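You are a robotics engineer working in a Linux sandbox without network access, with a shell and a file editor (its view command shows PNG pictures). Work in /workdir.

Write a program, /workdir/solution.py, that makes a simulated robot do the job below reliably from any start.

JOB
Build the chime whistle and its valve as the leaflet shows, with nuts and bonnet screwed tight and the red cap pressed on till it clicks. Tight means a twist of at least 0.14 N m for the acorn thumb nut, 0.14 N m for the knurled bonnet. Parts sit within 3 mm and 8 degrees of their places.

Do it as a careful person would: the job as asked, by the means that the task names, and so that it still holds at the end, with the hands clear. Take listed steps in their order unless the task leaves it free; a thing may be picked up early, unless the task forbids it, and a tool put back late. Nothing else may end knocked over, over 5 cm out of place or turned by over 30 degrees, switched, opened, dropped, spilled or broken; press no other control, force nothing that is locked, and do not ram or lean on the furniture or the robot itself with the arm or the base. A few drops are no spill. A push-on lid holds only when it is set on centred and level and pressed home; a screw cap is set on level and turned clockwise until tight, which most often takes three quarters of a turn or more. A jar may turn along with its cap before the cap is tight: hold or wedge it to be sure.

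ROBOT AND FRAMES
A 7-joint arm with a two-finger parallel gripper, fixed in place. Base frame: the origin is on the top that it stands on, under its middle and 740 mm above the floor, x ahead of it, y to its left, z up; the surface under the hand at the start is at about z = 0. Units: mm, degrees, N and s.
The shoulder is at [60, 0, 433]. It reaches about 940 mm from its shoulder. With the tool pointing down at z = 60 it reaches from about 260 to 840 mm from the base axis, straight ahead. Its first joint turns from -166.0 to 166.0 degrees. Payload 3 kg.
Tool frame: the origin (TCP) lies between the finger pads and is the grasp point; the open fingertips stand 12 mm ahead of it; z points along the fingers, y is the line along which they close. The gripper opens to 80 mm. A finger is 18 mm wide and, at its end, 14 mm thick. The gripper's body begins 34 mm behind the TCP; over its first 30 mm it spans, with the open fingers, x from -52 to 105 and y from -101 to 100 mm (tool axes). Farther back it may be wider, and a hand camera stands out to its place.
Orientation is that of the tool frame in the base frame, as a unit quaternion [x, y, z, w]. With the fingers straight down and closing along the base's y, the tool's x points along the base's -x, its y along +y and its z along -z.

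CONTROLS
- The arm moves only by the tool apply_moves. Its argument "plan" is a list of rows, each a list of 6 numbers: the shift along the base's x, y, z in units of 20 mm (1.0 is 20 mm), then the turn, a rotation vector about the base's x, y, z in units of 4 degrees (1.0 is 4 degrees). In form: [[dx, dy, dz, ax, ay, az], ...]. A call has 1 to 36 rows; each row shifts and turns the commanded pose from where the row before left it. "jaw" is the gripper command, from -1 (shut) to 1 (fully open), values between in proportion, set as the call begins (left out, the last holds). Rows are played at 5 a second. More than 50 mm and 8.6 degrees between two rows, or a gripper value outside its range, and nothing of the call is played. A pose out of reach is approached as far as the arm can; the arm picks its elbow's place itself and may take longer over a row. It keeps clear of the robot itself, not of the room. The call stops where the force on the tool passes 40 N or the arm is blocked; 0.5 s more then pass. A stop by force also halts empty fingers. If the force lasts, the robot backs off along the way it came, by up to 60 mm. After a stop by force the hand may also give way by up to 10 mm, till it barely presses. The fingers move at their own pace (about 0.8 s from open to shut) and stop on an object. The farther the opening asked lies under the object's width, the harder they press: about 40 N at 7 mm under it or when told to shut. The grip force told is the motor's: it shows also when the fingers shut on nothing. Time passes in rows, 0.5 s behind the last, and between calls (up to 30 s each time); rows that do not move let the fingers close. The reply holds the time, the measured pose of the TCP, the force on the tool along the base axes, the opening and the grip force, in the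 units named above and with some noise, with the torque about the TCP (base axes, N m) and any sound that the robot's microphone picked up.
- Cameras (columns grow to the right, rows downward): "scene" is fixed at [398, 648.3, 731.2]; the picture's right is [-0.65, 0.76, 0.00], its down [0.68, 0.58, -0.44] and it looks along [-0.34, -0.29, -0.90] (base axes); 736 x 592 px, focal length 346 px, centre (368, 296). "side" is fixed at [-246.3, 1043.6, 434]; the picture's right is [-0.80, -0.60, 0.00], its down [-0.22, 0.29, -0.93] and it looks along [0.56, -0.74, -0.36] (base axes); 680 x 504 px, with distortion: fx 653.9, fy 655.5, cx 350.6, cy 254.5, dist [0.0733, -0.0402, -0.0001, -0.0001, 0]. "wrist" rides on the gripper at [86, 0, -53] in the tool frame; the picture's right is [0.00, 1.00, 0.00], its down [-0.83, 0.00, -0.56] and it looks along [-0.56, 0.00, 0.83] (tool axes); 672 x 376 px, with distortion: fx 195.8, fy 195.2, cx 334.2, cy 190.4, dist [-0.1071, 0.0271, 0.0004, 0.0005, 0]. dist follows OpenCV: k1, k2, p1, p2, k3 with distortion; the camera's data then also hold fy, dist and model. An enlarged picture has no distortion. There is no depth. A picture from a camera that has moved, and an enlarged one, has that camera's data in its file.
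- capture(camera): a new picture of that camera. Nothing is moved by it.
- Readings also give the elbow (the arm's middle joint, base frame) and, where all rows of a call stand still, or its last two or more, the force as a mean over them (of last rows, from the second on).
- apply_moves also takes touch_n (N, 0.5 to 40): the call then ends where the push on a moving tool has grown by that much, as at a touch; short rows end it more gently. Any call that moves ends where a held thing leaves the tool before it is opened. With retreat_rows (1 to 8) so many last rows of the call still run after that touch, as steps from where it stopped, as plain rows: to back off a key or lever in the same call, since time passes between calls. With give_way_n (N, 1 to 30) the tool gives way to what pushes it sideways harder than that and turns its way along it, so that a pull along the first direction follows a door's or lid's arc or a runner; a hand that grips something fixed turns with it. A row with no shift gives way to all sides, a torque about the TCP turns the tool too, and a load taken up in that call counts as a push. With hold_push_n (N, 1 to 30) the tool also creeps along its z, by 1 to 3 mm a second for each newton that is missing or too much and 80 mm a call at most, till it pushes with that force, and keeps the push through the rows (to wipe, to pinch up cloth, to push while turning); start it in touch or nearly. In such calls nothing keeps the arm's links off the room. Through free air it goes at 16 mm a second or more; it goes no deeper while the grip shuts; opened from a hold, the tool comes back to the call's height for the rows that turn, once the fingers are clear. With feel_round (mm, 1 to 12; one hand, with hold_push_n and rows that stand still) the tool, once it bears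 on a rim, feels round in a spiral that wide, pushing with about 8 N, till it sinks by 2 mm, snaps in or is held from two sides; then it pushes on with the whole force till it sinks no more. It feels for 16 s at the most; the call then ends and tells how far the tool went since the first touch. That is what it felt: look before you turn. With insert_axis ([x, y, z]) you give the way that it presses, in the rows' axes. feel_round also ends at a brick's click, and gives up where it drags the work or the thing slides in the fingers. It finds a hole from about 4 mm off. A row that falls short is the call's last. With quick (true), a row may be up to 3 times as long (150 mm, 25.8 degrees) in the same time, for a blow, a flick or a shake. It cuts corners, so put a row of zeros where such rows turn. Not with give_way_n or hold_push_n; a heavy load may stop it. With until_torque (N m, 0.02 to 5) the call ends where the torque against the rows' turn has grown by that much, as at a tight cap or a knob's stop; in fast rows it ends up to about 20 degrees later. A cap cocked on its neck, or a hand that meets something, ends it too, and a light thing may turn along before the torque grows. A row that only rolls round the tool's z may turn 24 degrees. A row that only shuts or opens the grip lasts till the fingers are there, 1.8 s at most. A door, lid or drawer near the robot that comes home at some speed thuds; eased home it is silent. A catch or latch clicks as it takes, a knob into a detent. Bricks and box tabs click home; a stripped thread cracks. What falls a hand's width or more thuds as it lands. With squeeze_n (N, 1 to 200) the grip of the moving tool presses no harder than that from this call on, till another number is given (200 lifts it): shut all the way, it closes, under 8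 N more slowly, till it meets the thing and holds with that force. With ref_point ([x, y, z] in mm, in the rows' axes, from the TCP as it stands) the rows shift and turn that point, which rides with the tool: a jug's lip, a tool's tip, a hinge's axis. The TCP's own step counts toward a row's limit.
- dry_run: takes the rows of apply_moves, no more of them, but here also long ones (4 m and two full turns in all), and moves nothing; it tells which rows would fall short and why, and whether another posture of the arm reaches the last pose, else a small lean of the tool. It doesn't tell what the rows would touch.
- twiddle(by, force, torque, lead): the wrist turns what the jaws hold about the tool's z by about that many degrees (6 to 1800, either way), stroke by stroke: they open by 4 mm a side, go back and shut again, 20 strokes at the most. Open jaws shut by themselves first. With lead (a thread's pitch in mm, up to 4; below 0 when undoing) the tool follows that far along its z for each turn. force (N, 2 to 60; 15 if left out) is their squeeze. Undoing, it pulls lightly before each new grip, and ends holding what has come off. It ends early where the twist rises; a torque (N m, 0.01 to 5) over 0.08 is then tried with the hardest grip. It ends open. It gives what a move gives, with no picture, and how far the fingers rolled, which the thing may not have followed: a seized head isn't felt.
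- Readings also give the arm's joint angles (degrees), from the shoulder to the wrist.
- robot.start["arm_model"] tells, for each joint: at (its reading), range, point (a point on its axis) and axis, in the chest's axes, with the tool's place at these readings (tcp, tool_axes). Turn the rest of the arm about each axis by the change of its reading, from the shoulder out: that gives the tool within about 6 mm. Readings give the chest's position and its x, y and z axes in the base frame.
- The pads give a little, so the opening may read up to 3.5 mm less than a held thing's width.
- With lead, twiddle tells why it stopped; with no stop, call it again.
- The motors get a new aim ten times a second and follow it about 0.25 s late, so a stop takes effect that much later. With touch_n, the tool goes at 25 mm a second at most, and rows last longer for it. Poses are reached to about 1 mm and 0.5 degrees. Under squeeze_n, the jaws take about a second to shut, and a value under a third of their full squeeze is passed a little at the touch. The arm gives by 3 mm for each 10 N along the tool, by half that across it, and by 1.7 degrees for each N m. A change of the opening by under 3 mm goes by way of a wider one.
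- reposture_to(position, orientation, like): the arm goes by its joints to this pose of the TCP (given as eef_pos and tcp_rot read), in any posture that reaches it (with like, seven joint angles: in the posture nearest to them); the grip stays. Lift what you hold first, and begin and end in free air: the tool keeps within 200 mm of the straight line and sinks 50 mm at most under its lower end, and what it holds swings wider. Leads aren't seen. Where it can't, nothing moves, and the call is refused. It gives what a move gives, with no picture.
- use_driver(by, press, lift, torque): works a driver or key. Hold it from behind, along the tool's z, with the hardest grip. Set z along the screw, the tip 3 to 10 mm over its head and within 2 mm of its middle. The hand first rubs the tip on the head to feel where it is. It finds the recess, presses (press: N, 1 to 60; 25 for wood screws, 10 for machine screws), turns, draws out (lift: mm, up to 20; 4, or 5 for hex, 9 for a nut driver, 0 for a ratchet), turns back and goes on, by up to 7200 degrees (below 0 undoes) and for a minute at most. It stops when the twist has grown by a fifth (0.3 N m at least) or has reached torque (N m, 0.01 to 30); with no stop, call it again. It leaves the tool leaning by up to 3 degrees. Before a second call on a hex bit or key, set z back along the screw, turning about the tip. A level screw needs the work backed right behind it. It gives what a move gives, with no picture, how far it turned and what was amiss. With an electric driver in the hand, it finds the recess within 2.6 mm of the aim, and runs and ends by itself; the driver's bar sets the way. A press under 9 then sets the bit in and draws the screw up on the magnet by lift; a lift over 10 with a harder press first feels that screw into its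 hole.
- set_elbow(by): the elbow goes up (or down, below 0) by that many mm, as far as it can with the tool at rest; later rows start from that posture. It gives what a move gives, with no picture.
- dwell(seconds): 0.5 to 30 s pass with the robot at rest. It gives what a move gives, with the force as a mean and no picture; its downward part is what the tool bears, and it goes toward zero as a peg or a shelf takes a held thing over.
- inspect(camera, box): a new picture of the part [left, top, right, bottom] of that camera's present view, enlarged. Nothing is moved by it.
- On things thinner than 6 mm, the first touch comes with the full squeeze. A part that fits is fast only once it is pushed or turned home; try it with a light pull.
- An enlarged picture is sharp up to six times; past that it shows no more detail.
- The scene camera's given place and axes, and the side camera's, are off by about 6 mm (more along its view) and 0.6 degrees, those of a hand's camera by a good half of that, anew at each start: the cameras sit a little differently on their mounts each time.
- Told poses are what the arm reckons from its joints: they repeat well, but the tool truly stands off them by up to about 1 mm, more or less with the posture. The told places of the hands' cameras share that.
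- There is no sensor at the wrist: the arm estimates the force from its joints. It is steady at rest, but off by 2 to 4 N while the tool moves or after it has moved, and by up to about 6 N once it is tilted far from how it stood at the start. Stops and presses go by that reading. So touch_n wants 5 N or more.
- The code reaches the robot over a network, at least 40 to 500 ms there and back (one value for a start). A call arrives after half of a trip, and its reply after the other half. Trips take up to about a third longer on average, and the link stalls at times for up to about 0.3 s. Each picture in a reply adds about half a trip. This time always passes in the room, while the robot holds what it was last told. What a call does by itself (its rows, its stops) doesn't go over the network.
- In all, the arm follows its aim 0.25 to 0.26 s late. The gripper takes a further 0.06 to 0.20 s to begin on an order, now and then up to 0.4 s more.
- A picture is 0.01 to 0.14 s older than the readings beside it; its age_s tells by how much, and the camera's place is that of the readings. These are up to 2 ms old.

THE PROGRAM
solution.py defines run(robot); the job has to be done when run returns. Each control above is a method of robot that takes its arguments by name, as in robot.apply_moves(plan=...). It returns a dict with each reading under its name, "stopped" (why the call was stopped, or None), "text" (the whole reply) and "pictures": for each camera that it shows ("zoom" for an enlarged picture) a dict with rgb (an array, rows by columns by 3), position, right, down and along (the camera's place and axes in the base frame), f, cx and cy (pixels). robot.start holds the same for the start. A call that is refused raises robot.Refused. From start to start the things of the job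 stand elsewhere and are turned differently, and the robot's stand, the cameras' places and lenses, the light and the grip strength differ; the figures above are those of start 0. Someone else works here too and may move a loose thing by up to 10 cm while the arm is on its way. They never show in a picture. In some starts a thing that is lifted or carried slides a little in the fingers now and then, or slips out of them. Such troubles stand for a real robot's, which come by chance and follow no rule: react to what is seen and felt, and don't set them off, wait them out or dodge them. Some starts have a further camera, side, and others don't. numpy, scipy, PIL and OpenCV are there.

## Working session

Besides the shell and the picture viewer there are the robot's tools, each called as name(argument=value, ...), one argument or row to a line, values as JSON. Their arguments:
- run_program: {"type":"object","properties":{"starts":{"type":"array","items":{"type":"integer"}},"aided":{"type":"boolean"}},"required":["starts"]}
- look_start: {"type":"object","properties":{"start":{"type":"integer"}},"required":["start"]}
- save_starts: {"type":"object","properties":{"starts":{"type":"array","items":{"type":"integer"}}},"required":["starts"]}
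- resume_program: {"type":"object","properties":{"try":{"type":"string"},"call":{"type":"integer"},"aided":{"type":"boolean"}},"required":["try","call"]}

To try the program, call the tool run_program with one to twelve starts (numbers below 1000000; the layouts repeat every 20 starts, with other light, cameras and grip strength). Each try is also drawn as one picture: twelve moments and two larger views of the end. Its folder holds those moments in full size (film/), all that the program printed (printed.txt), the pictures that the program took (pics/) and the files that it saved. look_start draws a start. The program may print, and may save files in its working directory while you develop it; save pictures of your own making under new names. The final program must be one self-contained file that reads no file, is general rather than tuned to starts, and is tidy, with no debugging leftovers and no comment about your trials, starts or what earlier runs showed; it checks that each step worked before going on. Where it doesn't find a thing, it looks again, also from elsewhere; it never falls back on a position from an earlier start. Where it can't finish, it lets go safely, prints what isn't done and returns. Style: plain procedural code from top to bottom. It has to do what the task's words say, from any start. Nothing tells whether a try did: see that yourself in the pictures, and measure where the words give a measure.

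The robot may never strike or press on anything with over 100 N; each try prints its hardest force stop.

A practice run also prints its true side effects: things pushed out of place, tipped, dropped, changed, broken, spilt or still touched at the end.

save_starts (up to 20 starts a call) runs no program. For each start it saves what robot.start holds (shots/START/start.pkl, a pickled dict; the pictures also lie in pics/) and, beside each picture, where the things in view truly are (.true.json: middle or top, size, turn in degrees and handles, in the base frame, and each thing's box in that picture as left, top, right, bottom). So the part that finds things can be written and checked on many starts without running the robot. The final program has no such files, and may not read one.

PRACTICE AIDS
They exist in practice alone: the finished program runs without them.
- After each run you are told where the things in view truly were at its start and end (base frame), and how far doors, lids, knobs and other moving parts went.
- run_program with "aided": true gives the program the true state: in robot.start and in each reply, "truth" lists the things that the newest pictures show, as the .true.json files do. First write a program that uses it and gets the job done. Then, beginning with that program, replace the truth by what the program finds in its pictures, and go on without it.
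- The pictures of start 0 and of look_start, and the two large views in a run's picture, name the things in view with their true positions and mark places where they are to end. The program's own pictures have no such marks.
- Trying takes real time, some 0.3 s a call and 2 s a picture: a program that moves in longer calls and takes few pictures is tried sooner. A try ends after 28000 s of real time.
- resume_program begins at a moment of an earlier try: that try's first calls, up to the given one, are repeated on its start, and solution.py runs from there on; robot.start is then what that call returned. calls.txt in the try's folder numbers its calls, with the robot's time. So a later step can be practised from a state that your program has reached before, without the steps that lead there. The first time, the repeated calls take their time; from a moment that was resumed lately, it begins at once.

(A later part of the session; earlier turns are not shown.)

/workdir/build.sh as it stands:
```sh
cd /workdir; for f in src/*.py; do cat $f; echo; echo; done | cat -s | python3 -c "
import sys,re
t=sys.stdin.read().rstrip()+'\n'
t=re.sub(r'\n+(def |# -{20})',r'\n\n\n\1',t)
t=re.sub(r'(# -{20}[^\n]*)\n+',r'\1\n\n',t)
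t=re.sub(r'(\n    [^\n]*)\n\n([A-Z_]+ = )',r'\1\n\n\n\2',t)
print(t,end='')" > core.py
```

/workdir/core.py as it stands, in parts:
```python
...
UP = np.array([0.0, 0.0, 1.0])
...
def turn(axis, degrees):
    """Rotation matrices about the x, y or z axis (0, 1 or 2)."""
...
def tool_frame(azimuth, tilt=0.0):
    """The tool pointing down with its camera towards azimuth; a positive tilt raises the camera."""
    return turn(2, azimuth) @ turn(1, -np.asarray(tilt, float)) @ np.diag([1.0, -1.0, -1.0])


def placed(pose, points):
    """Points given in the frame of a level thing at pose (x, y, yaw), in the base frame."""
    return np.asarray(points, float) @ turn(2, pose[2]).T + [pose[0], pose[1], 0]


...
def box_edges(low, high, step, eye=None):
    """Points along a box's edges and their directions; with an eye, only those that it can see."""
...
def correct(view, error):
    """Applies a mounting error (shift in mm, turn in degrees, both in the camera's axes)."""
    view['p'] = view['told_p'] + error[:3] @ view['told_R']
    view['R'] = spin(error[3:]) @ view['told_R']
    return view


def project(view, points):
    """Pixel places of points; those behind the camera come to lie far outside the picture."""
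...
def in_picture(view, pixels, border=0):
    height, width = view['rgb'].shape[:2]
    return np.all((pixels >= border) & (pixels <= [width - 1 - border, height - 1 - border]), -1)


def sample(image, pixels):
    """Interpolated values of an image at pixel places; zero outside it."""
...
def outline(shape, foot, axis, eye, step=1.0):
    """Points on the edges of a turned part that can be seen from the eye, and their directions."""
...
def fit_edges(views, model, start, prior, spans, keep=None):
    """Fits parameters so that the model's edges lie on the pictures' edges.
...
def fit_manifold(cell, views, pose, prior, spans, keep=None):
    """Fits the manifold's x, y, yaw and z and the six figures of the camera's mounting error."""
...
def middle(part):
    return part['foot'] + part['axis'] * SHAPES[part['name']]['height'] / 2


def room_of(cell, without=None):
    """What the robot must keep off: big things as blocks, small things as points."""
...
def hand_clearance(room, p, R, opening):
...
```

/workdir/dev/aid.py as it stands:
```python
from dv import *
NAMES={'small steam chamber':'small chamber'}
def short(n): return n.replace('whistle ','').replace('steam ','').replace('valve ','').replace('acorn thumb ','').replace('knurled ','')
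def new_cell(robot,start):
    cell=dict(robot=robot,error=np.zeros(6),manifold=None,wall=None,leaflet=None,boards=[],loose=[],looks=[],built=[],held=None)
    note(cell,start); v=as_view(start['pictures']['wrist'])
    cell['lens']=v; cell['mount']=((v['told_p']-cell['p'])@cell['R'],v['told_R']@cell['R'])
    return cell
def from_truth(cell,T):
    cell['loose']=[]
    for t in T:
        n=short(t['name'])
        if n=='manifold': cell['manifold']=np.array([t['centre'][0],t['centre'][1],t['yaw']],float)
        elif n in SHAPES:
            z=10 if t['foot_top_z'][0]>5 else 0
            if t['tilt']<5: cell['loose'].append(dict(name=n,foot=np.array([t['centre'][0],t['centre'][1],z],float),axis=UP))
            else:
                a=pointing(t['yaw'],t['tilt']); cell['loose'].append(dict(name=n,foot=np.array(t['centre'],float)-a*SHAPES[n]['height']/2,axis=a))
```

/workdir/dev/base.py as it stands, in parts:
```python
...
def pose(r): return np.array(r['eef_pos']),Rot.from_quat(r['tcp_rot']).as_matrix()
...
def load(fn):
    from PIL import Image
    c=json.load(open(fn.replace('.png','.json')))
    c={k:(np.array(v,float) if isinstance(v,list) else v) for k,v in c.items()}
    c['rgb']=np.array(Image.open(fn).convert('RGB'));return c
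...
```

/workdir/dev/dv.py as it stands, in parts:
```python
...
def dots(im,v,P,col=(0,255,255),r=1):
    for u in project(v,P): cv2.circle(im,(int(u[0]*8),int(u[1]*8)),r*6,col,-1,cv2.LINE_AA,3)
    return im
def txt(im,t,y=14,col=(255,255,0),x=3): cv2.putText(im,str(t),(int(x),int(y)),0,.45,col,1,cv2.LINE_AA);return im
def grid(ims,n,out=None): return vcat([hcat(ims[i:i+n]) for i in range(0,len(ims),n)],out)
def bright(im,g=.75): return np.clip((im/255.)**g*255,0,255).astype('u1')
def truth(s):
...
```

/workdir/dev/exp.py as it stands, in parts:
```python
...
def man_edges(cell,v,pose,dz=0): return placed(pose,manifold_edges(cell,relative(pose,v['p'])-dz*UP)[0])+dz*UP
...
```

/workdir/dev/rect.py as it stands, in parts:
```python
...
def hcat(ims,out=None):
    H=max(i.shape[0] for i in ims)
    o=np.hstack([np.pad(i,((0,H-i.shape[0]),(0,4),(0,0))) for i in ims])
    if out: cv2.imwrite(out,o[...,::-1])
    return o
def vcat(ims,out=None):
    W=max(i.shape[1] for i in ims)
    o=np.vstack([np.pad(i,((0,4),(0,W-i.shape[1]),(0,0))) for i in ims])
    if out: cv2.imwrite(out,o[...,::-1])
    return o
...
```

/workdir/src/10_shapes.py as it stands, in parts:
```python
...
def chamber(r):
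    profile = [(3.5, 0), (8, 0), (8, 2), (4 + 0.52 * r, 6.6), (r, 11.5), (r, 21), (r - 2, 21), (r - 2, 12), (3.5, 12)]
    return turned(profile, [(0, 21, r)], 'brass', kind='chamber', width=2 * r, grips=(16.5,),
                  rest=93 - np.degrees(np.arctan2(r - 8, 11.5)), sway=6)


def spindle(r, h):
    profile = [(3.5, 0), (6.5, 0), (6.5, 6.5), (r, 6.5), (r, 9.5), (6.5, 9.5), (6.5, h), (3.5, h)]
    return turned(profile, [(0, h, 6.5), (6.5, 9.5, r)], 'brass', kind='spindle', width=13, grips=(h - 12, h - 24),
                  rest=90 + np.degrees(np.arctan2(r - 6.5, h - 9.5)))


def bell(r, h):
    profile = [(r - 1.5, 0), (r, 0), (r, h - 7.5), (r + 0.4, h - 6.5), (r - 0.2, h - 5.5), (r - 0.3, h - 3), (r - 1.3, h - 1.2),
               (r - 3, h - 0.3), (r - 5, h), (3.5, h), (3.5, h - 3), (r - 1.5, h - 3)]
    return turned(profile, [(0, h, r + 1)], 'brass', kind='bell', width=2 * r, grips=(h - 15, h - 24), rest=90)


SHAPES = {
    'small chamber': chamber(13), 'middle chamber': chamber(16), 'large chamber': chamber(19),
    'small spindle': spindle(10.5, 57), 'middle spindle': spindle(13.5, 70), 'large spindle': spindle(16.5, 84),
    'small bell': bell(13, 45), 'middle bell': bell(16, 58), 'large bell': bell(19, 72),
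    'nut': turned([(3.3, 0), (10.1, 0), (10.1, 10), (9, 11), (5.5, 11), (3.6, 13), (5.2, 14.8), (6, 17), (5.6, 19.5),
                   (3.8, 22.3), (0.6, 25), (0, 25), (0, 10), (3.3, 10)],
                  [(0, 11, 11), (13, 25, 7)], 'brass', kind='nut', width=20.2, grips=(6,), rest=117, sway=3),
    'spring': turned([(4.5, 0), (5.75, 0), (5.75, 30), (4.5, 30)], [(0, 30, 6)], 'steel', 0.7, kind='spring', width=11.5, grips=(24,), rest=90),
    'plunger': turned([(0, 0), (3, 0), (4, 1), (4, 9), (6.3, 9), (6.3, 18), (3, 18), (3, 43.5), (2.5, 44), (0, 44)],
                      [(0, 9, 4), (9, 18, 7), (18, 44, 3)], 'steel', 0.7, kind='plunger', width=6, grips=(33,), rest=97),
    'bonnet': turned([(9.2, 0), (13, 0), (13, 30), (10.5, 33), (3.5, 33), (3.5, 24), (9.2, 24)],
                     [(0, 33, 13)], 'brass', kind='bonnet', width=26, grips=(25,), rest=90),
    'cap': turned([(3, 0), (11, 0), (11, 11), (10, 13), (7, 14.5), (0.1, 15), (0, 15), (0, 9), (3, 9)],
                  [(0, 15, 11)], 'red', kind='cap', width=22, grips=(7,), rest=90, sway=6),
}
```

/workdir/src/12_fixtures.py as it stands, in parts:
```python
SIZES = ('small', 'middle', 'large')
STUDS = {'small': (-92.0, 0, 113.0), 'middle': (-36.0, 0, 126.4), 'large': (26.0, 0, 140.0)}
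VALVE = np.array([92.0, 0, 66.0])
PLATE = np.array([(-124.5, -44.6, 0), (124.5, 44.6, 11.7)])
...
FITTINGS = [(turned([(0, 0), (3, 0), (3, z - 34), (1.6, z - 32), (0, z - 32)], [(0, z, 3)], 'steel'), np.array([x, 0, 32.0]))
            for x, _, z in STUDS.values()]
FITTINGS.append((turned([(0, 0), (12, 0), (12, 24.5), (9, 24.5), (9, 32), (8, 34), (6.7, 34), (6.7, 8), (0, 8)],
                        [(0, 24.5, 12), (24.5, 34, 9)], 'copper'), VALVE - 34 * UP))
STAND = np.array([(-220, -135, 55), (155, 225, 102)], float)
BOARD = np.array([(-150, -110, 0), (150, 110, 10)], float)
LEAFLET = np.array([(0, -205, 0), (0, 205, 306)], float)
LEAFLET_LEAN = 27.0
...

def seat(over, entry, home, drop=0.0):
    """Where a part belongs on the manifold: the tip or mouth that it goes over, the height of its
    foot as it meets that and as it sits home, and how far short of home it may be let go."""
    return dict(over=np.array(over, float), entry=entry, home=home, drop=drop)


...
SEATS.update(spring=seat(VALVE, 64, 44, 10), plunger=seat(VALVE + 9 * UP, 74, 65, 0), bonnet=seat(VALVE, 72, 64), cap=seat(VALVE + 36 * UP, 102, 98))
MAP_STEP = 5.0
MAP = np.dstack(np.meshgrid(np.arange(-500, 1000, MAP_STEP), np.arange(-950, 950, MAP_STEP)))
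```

View /workdir/pics/c2.png

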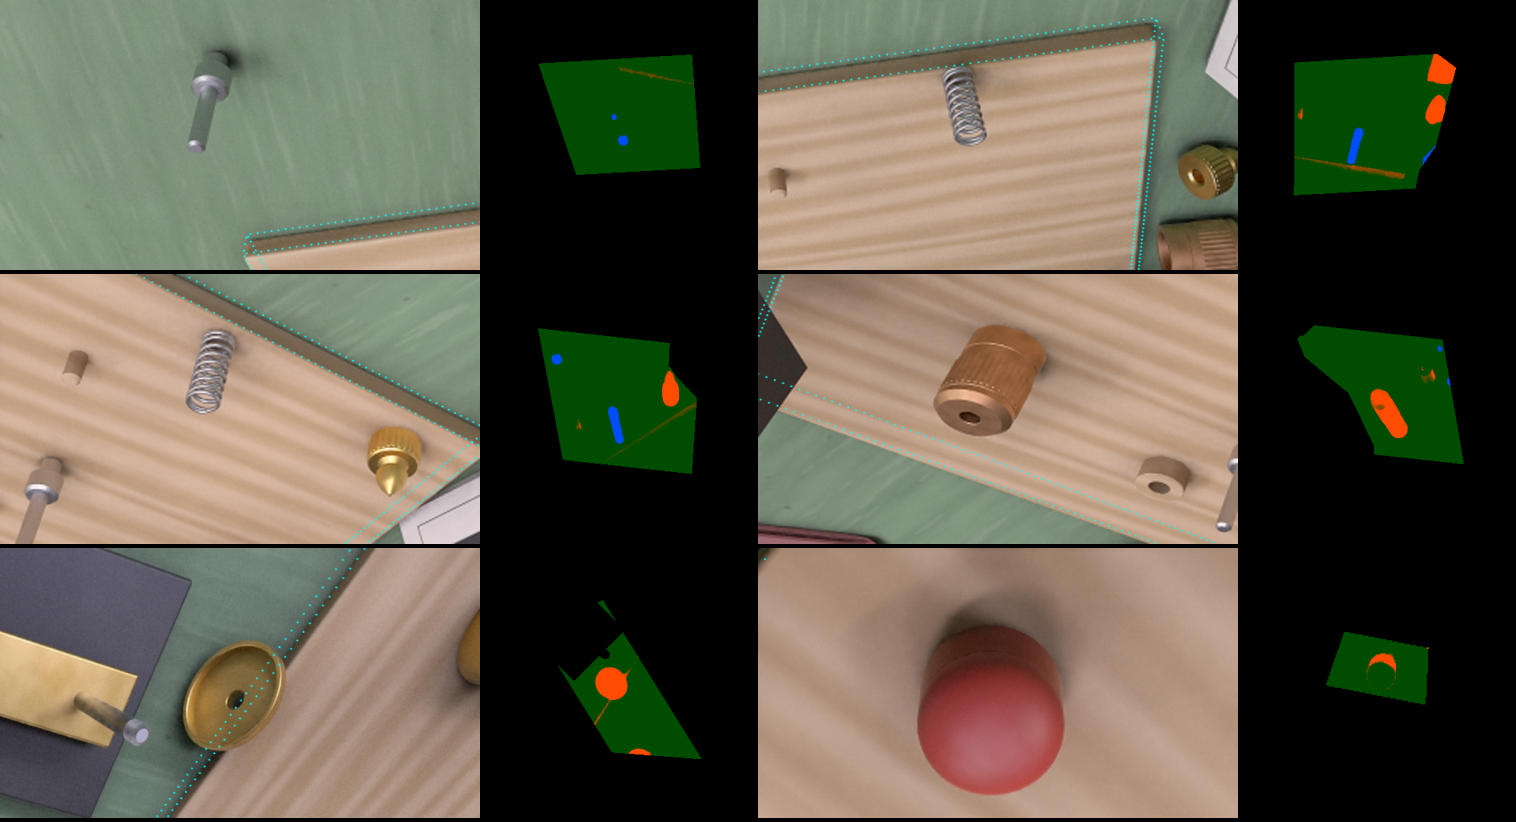

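```bash
cd /workdir && cat > dev/c4.py <<'E'
from aid import *
ims=[]
def fitb(views,pose):
    pts,tan=box_edges(np.array([-1,-1,10.]),np.array([1,1,10.]),.06)
    def P(v): return placed(v,pts*[v[3],v[4],1])
    def model(view,v): return P(v),tan@turn(2,v[2]).T,lambda o:project(view,P(o))
    return fit_edges(views,model,np.append(pose,[150,110]),[10,10,3,15,15],[14,10,8,5,3,2,1.5,1])[:2]
def top(views,pose,z,S=1.2):
    x,y=np.meshgrid(np.arange(-180,180,1/S),np.arange(140,-140,-1/S));P=placed(pose,np.dstack([x,y,0*x+z]))
    v=min(views,key=lambda v:np.linalg.norm(v['p'][:2]-pose[:2]))
    im=sample(bright(v['rgb']),project(v,P));return im
for s in (11,13,16,18):
    d=pickle.load(open(f'runs/019_start{s}/all.pkl','rb'));cell=d['cell'];V=[correct(v,cell['error']) for v in d['views'][:3]]
    for b in cell['boards']:
        x,sup=fitb(V,b['pose']);print(s,b['pose'],x,sup);ims.append(txt(top(V,x,10).copy(),s))
grid(ims,4,'pics/c2.png')
E
python3 dev/c4.py
```

```text
11 [ 161.45 -292.07  147.5 ] [ 161.39 -291.93  147.54  151.44  111.66] 0.8389606831149706
11 [571.81 118.71 122.85] [571.6  118.93 122.91 151.41 112.46] 0.8351572692648754
13 [ 320.97 -108.77  168.25] [ 320.93 -109.01  168.18  150.78  111.25] 0.8722630317841864
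13 [ 305.01 -714.06    8.54] [ 304.85 -712.75    8.64  150.32  114.37] 0.8582988302381916
16 [ 235.57 -215.35  146.62] [ 236.37 -214.64  146.77  151.1    86.3 ] 0.6053039714618631
16 [639.85 189.97 122.98] [640.63 190.66 122.91 150.74 111.77] 0.7877613410691798
18 [ 302.06 -147.29  146.93] [ 302.09 -147.67  146.92  150.8   111.39] 0.8722984264319082
18 [710.15 258.85 122.79] [711.54 260.08 122.85 150.84 112.65] 0.8049056799697701
```

View /workdir/pics/c2.png

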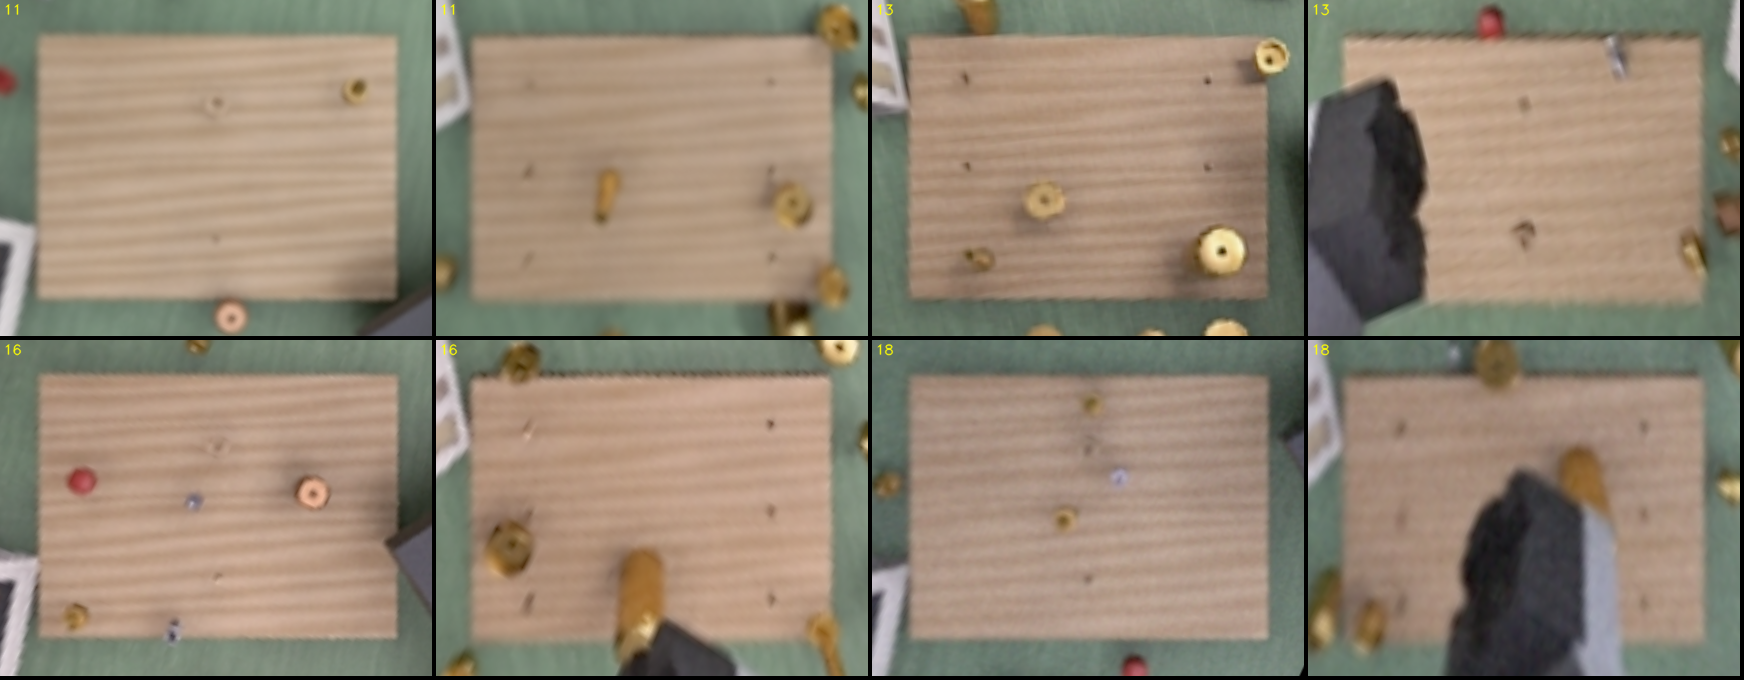

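```bash
cd /workdir && cat > dev/c3.py <<'E'
from exp import *
ims=[]
d=pickle.load(open(f'runs/019_start16/all.pkl','rb'));cell=d['cell'];print(cell['error'])
for k in (1,2,7,13,18,5):
    v=d['views'][k];correct(v,cell['error'])
    im=bright(v['rgb']).copy()
    for b in cell['boards']: dots(im,v,placed(b['pose'],box_edges(*BOARD,6)[0]))
    dots(im,v,man_edges(cell,v,cell['manifold']))
    ims+=[rs(im,600/max(im.shape[:2]))]
grid(ims,3,'pics/c2.png')
E
python3 dev/c3.py
```

```text
[ 0.19  0.84  5.86 -0.04 -0.25  0.15]
```

View /workdir/pics/c2.png

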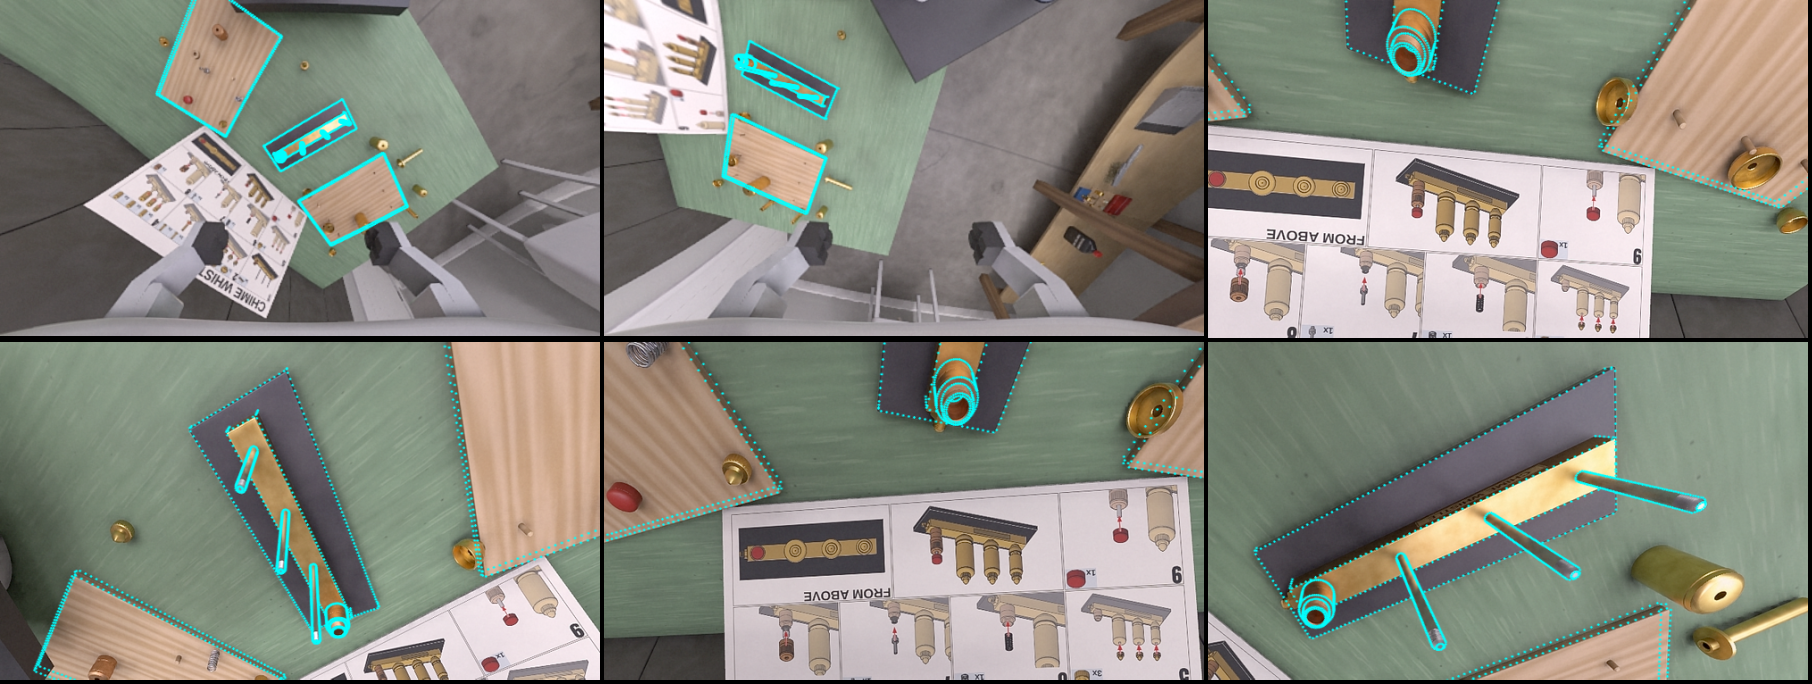

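```bash
cd /workdir && cat > dev/c3.py <<'E'
from exp import *
ims=[]
d=pickle.load(open(f'runs/019_start16/all.pkl','rb'));cell=d['cell'];print(cell['error'])
T=truth(16)
for k in (0,1,2,7,13,18):
    v=d['views'][k];correct(v,cell['error']);row=[]
    for t in T:
        if t['name'] in SHAPES and t['tilt']<5 and in_picture(v,project(v,t['centre']),12):
            sh=SHAPES[t['name']];part=dict(name=t['name'],axis=UP,foot=np.array([*t['centre'][:2],t['foot_top_z'][0]]))
            u=project(v,t['centre']);S=120/(2.2*sh['height']*v['f'][0]/np.linalg.norm(t['centre']-v['p']))
            w=dict(v,f=v['f']*S,c=(v['c']-u)*S+60)
            im=cv2.warpAffine(bright(v['rgb']),np.array([[S,0,60-u[0]*S],[0,S,60-u[1]*S]]),(120,120),flags=cv2.INTER_CUBIC)
            row.append(txt(dots(im,w,outline(sh,part['foot'],UP,v['p'],2)[0]),k))
    ims.append(hcat(row))
vcat(ims,'pics/c2.png')
E
python3 dev/c3.py; cat runs/019_start16/pics/00[2-8]_wrist.json | tr -d ' \n' | cut -c1-1500
```

```text
[ 0.19  0.84  5.86 -0.04 -0.25  0.15]
{"position":[199.3,-241.8,503.6],"right":[0.8662,0.4996,-0.004],"down":[0.4704,-0.8126,0.3442],"along":[0.1687,-0.3001,-0.9389],"f":195.8,"cx":334.2,"cy":190.4,"fy":195.2,"dist":[-0.1071,0.0271,0.0004,0.0005,0],"model":"radial","age_s":0.022}{"position":[338.8,-0.1,503.5],"right":[-0.0043,1.0,-0.0005],"down":[0.9391,0.0043,0.3436],"along":[0.3436,0.001,-0.9391],"f":195.8,"cx":334.2,"cy":190.4,"fy":195.2,"dist":[-0.1071,0.0271,0.0004,0.0005,0],"model":"radial","age_s":0.038}{"position":[198.8,242.0,503.3],"right":[-0.8656,0.5007,0.0015],"down":[0.4708,0.8129,0.3427],"along":[0.1704,0.2974,-0.9395],"f":195.8,"cx":334.2,"cy":190.4,"fy":195.2,"dist":[-0.1071,0.0271,0.0004,0.0005,0],"model":"radial","age_s":0.017}
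```

View /workdir/pics/c2.png

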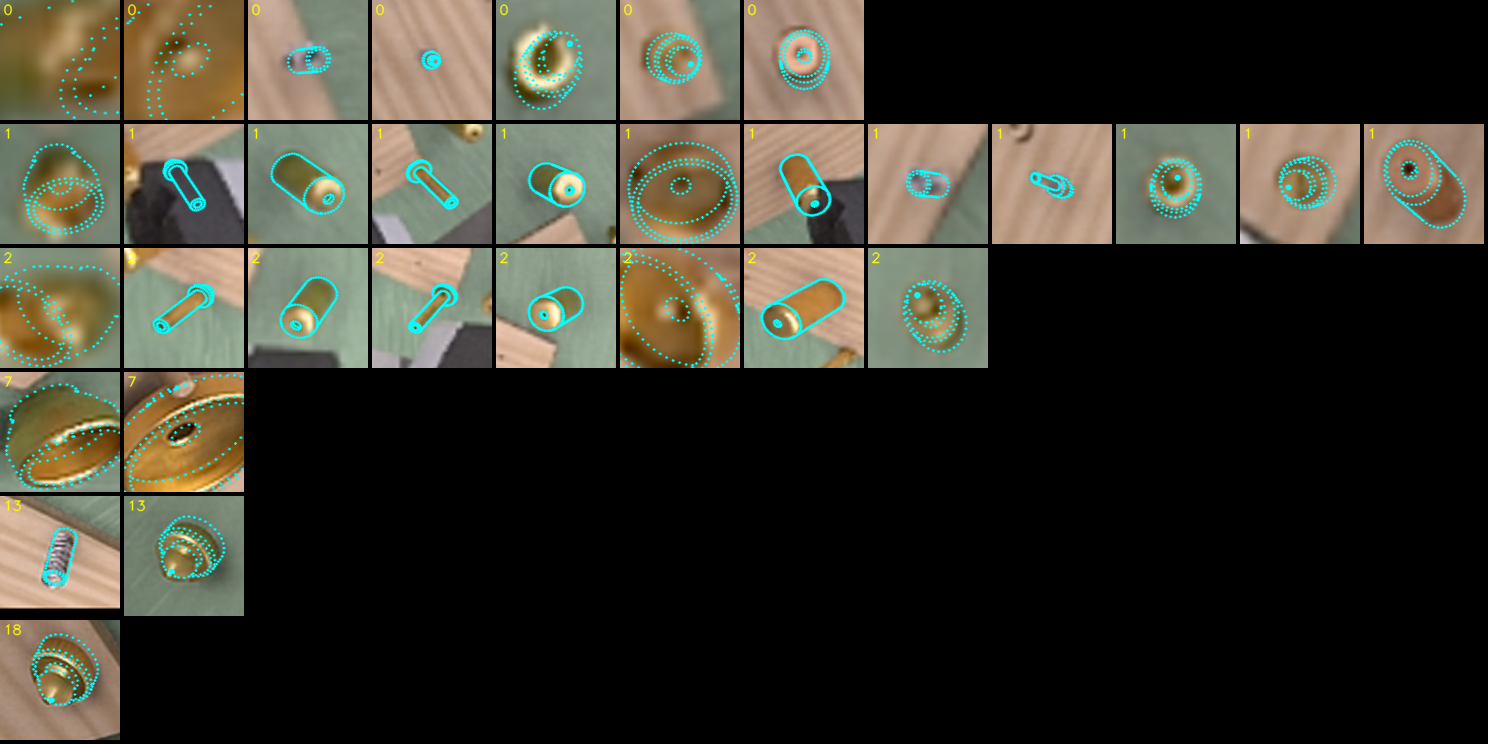

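```bash
cd /workdir && cat > dev/c5.py <<'E'
from exp import *
for s in (11,13,16,18):
    d=pickle.load(open(f'runs/019_start{s}/all.pkl','rb'));cell=d['cell'];V=d['views'];print(s,cell['error'],cell['manifold'])
    T=truth(s);m=[t for t in T if t['name']=='manifold'][0];print('   true',m['centre'],m['yaw'])
    cal=[v for v in V[3:7]]
    print('   views',[(v['told_p'].round(),) for v in cal])
    sp=[3,2,1.5,1,.7,.5,.4,.4]
    x,sup,e=fit_manifold(cell,cal,cell['manifold'],[6,6,3,.01,3,3,8,.4,.4,.4],sp);print('   ',x,round(sup,2),e)
    x,sup,e=fit_manifold(cell,cal,cell['manifold'],[6,6,3,3,3,3,8,.4,.4,.4],sp);print('   z',x,round(sup,2),e)
    # with true parts
    P=[dict(name=t['name'],axis=UP,foot=np.array([*t['centre'][:2],t['foot_top_z'][0]],float)) for t in T if t['name'] in SHAPES and t['tilt']<5 and t['name'] not in('spring','plunger')]
    Z=[v for v in V[7:] if v['f'][0]>900 and any(in_picture(v,project(v,middle(p)),30) for p in P)]
    def model(v,val):
        correct(v,val);E=[outline(SHAPES[p['name']],p['foot'],UP,v['p']) for p in P if in_picture(v,project(v,middle(p)),30)] or [(np.zeros((1,3)),np.ones((1,3)))]
        pts,tan=(np.vstack(c) for c in zip(*E))
        return pts,tan,lambda o:project(correct(dict(v),o),pts)
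    x,sup,e=fit_edges(Z,model,cell['error'],[3,3,8,.4,.4,.4],sp);print('    parts',len(Z),x,round(sup,2),e)
E
python3 dev/c5.py
```

```text
11 [-1.65 -0.23 -5.82  0.15  0.39 -0.15] [357.45 -75.08 225.75]
   true [358. -75.  70.] -134.0
   views [(array([ 336., -169.,  259.]),), (array([310.,   2., 259.]),), (array([211., -97., 259.]),), (array([382.,  28., 260.]),)]
    [357.45 -75.08 225.74   0.    -1.62  -0.26  -5.83   0.16   0.39  -0.16] 0.69 [0.05 0.07 0.07 0.01 0.25 0.28 0.16 0.07 0.06 0.05]
   z [357.44 -75.08 225.74   0.26  -1.62  -0.11  -6.04   0.16   0.39  -0.16] 0.69 [0.05 0.07 0.07 2.52 0.25 1.43 2.09 0.07 0.06 0.05]
    parts 4 [-1.18  1.77 -5.6  -0.14  0.57 -0.3 ] 0.75 [0.57 0.89 0.27 0.12 0.07 0.06]
13 [-0.57  3.11 -3.19  0.18 -0.36  0.34] [ 263.83 -400.11  341.02]
   true [ 263. -400.   70.] -19.0
   views [(array([ 169., -441.,  258.]),), (array([ 148., -281.,  259.]),), (array([ 280., -328.,  259.]),), (array([ 351., -349.,  259.]),)]
    [ 263.83 -400.11  341.03    0.     -0.61    3.11   -3.19    0.18   -0.36    0.35] 0.75 [0.06 0.05 0.07 0.01 0.22 0.25 0.14 0.06 0.06 0.05]
   z [ 263.83 -400.11  341.03    0.26   -0.61    3.25   -3.4     0.18   -0.36    0.34] 0.75 [0.06 0.05 0.07 2.52 0.22 1.43 2.09 0.06 0.06 0.05]
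    parts 3 [-1.5   3.81 -2.79  0.18 -0.19  0.07] 0.71 [1.47 1.05 0.89 0.22 0.22 0.16]
16 [ 0.19  0.84  5.86 -0.04 -0.25  0.15] [421.7   33.91 301.05]
   true [423.  34.  70.] -59.0
   views [(array([428., -71., 259.]),), (array([283.,  82., 259.]),), (array([353., -40., 258.]),), (array([411., 131., 259.]),)]
    [421.7   33.91 301.05  -0.     0.18   0.85   5.86  -0.04  -0.25   0.15] 0.74 [0.05 0.06 0.07 0.01 0.21 0.24 0.12 0.06 0.05 0.05]
   z [421.7   33.91 301.05  -0.42   0.18   0.62   6.21  -0.04  -0.25   0.15] 0.74 [0.05 0.06 0.07 2.51 0.21 1.43 2.08 0.06 0.05 0.05]
    parts 6 [ 1.7   1.91  6.73 -0.29 -0.2  -0.09] 0.73 [0.35 0.31 0.09 0.04 0.04 0.02]
18 [-1.41  3.03 -1.31 -0.01 -0.04  0.17] [515.55  49.31 224.91]
   true [516.  49.  70.] -135.0
   views [(array([526., -50., 259.]),), (array([463.,  88., 259.]),), (array([364., -10., 258.]),), (array([503., 151., 259.]),)]
    [515.55  49.31 224.91  -0.    -1.42   3.06  -1.31  -0.02  -0.04   0.17] 0.68 [0.05 0.06 0.07 0.01 0.24 0.26 0.15 0.06 0.06 0.05]
   z [515.55  49.31 224.91  -0.06  -1.42   3.02  -1.26  -0.02  -0.04   0.17] 0.68 [0.05 0.06 0.07 2.52 0.24 1.43 2.09 0.06 0.06 0.05]
    parts 8 [-0.93  3.49 -1.51 -0.02 -0.11  0.22] 0.67 [0.27 0.28 0.22 0.03 0.04 0.04]
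```

```bash
cd /workdir && cp -r src src_old1 && python3 - <<'E'
import re
def sub(f,a,b,n=1):
    t=open(f).read();assert a in t,(f,a);open(f,'w').write(t.replace(a,b) if n==0 else t.replace(a,b,n))
S='src/10_shapes.py'
sub(S,"""kind='chamber', width=2 * r, grips=(16.5,),
                  rest""","""kind='chamber', grips=[(h, 2 * r) for h in (16.5, 13, 9)],
                  rest""")
sub(S,"kind='spindle', width=13, grips=(h - 12, h - 24),","kind='spindle', grips=[(h - 12, 13), (h - 24, 13)],")
sub(S,"kind='bell', width=2 * r, grips=(h - 15, h - 24), rest=90)","kind='bell', grips=[(z, 2 * r) for z in (h - 15, h - 24, 14)], rest=90)")
sub(S,"width=20.2, grips=(6,)","grips=[(6, 20.2), (8, 20.2)]")
sub(S,"width=11.5, grips=(24,)","grips=[(24, 11.5)]")
sub(S,"'steel', 0.7, kind='plunger', width=6, grips=(33,)","'steel', 0.35, kind='plunger', grips=[(33, 6), (14, 12.4)]")
sub(S,"width=26, grips=(25,)","grips=[(25, 26), (29, 26), (12, 26)]")
sub(S,"width=22, grips=(7,)","grips=[(7, 22), (10, 22), (4, 22)]")
F='src/12_fixtures.py'
t=open(F).read()
t=t[:t.index('def seat(')]
t=t.replace("VALVE = np.array([92.0, 0, 66.0])","VALVE = np.array([92.0, 0, 64.0])").replace("(9, 32), (8, 34), (6.7, 34), (6.7, 8), (0, 8)]","(9, 31), (8, 32), (6.7, 32), (6.7, 12), (0, 12)]").replace("(24.5, 34, 9)], 'copper'), VALVE - 34 * UP)","(24.5, 32, 9)], 'copper'), VALVE - 32 * UP)")
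t=t.replace("LEAFLET = ","PEGS = np.array([(x, y) for x in (-100, 100) for y in (-72, 0, 72)] + [(0, -55), (0, 55)], float)\nLEAFLET = ",1)
t=t.rstrip()+'''
MAP_STEP = 5.0
MAP = np.dstack(np.meshgrid(np.arange(-500, 1000, MAP_STEP), np.arange(-950, 950, MAP_STEP)))


def step(title, name, onto, bare, entry, inside, home, drop=0.0, **more):
    """A step of the leaflet. The part goes onto something of which the top bare mm can be seen. Entry,
    inside and home are heights of its foot: as it meets that, as it is surely on, and as it sits.
    It may be let go up to drop mm short of home."""
    over = onto[1] + onto[0]['height'] * UP
    return dict(title=title, name=name, onto=onto, over=over, bare=bare, entry=entry, inside=inside, home=home, drop=drop, **more)


def leaflet_steps():
    studs = [(size, stud, STUDS[size][2]) for size, stud in zip(SIZES, FITTINGS)]
    steps = [step(f'{size} chamber', f'{size} chamber', stud, 20, tip, tip - 8, 31.8, 66) for size, stud, tip in studs]
    steps += [step(f'{size} spindle', f'{size} spindle', stud, 20, tip, tip - 8, 44.2, 20) for size, stud, tip in studs]
    for size, stud, tip in studs:
        entry = tip + 3 - SHAPES[f'{size} bell']['height']
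        steps.append(step(f'{size} bell', f'{size} bell', stud, 10, entry, entry - 5, 61.0, 2))
    for size, stud, tip in studs:
        tight = 61.0 + SHAPES[f'{size} bell']['height']
        steps.append(step(f'nut on the {size} bell', 'nut', stud, 6, tip, tip + 2, tip - 1.5, tight=tight, grip=(15,)))
    spring, plunger = SHAPES['spring'], SHAPES['plunger']
    return steps + [
        step('spring', 'spring', FITTINGS[3], 8, 64, 59, 44, 10),
        step('plunger', 'plunger', (spring, VALVE - 20 * UP), 6, 74, 70, 65.5),
        step('bonnet', 'bonnet', (plunger, VALVE + 2 * UP), 18, 86, 62.7, 60.3, tight=56.5, grip=(27, 30, 33, 35, 37)),
        step('red cap', 'cap', (plunger, VALVE - 1.5 * UP), 12, 106.5, 105, 100)]


STEPS = leaflet_steps()
'''
open(F,'w').write(t)
E
sh build.sh; cat > dev/c6.py <<'E'
from aid import *
cell=dict(manifold=np.array([450,0,0.]),wall=None,leaflet=None,boards=[],loose=[],built=[])
for s in STEPS[:14]: cell['built'].append(dict(name=s['name'],axis=UP,foot=s['over']*[1,1,0]+UP*s.get('tight',s['home'])))
cell['built']=cell['built'][:12]
room=room_of(cell)
print('   ',np.arange(-70,71,10))
for g in (27,30,33,35,37,39):
    p=placed(cell['manifold'],[92,0,56.5+g])
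    print(g,np.array([hand_clearance(room,p,tool_frame(a),34) for a in range(-70,71,10)]).round(1))
for tilt in (-8,-15,15,30):
  for g in (27,33):
    p=placed(cell['manifold'],[92,0,56.5+g])
    print(tilt,g,np.array([hand_clearance(room,p,tool_frame(a,tilt),34) for a in range(-70,71,10)]).round(1))
    if tilt>0: print(' back',np.array([hand_clearance(room,p,tool_frame(a+180,tilt),34) for a in range(-70,71,10)]).round(1))
E
python3 dev/c6.py; cat dev/t3.py; python3 - <<'E'
import pickle
d=pickle.load(open('/workdir/shots/0/start.pkl','rb'));print(d.keys());print(d['arm_model'].keys() if isinstance(d['arm_model'],dict) else d['arm_model'])
E
```

```text
    [-70 -60 -50 -40 -30 -20 -10   0  10  20  30  40  50  60  70]
27 [-15.9  -8.8   0.    3.6  -3.8  -7.   -7.   -7.   -7.   -7.   -3.6   3.6   0.   -8.8 -15.9]
30 [-13.9  -8.2   0.6   3.6  -3.7  -5.8  -5.8  -5.8  -5.8  -5.8  -3.5   3.6   0.6  -8.2 -13.9]
33 [-11.   -8.    0.6   4.3  -2.8  -3.7  -3.7  -3.7  -3.7  -3.7  -2.6   4.3   0.6  -8.  -11. ]
35 [-10.   -7.1   0.6   4.4  -1.2  -2.   -2.   -2.   -2.   -2.   -1.    4.4   0.6  -7.1 -10. ]
37 [-10.   -5.8   0.6   5.2   0.3  -0.5   0.    0.    0.   -0.5   0.3   5.2   0.6  -5.8 -10. ]
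39 [-10.   -4.7   1.3   6.2   2.1  -0.5   0.5   1.4   0.5  -0.5   2.1   6.2   1.3  -4.7 -10. ]
-8 27 [-12.2  -2.9   5.8   4.7  -0.3  -2.   -0.8   0.   -0.7  -2.   -0.2   4.8   5.8  -3.  -12.2]
-8 33 [-9.4 -3.   5.5  7.   3.5  3.2  3.6  3.8  3.6  3.2  3.6  7.1  5.5 -3.1 -9.4]
-15 27 [-8.2  1.3 10.2  8.   5.   4.9  6.4  7.1  6.4  4.9  4.8  7.9 10.2  1.3 -8.2]
-15 33 [-6.8  0.5  9.7 12.2 10.1  9.9 11.2 11.6 11.2 10.  10.  12.1  9.8  0.4 -6.8]
15 27 [-19.4 -20.2 -15.6  -8.8  -5.8 -13.1 -16.6 -17.1 -16.5 -12.9  -5.8  -8.7 -15.6 -20.2 -19.5]
 back [ -8.2   1.3  10.2  11.    6.7   0.1  -8.2 -10.5  -8.2   0.1   6.7  11.   10.2   1.3  -8.2]
15 33 [-18.7 -14.5 -13.1  -6.4  -5.8 -12.6 -15.4 -15.5 -15.4 -12.3  -5.8  -6.4 -13.1 -14.5 -18.6]
 back [-6.8  0.5  9.7 15.2 10.1  0.5 -5.  -4.7 -5.   0.5 10.1 15.2  9.8  0.4 -6.8]
30 27 [-19.4 -20.8 -25.5 -27.5 -23.3 -19.  -16.5 -17.7 -16.5 -18.9 -23.3 -27.5 -25.5 -20.8 -19.5]
 back [1.6 9.8 9.9 9.9 9.8 9.9 9.9 9.9 9.9 9.9 9.8 9.9 9.9 9.8 1.6]
30 33 [-19.4 -19.4 -20.3 -24.  -20.2 -16.3 -17.7 -17.7 -17.4 -16.3 -20.2 -24.  -20.3 -19.5 -19.3]
 back [ 1.1 10.8 14.  14.  14.  14.  14.  14.  14.  14.  14.  14.  14.  10.7  1.1]
from aid import *
s=int(sys.argv[1]);st=shot(s);cell=new_cell(None,st);from_truth(cell,truth(s))
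if s==12: cell['leaflet']=np.array([520,-160,-45.])
nuts=list(SIZES)
for n in [f'{z} {k}' for k in('chamber','spindle','bell','nut') for z in SIZES]+['spring','plunger','bonnet']:
    nm='nut' if 'nut' in n else n
    part=[p for p in cell['loose'] if p['name']==nm][0];t=time.time()
    pl=plan_pick(cell,part,SEATS[n])
    if pl: print(n,part['foot'],round(pl['cost'],1),pl['key'],round(heading(pl['R'][:,0])),pl['opening'],pl['posture'].round(),'|',round(pl['placing']['azimuth']-cell['manifold'][2]),pl['placing']['drop'],round(pl['placing']['cost'],1),pl['placing']['posture'].round(),round(time.time()-t,1))
    else: print(n,part['foot'],'NONE',round(time.time()-t,1))
    cell['loose']=[p for p in cell['loose'] if p is not part];cell['built'].append(dict(name=nm,axis=UP,foot=SEATS[n]['over']*[1,1,0]+UP*SEATS[n]['home']))
dict_keys(['stopped', 'text', 'time', 'eef_pos', 'tcp_rot', 'force', 'wrist_torque', 'opening', 'grasp_force', 'joint angles', 'elbow', 'chest position', 'chest axes', 'pictures', 'arm_model'])
dict_keys(['at', 'range', 'point', 'axis', 'slides', 'tcp', 'tool_axes'])
```

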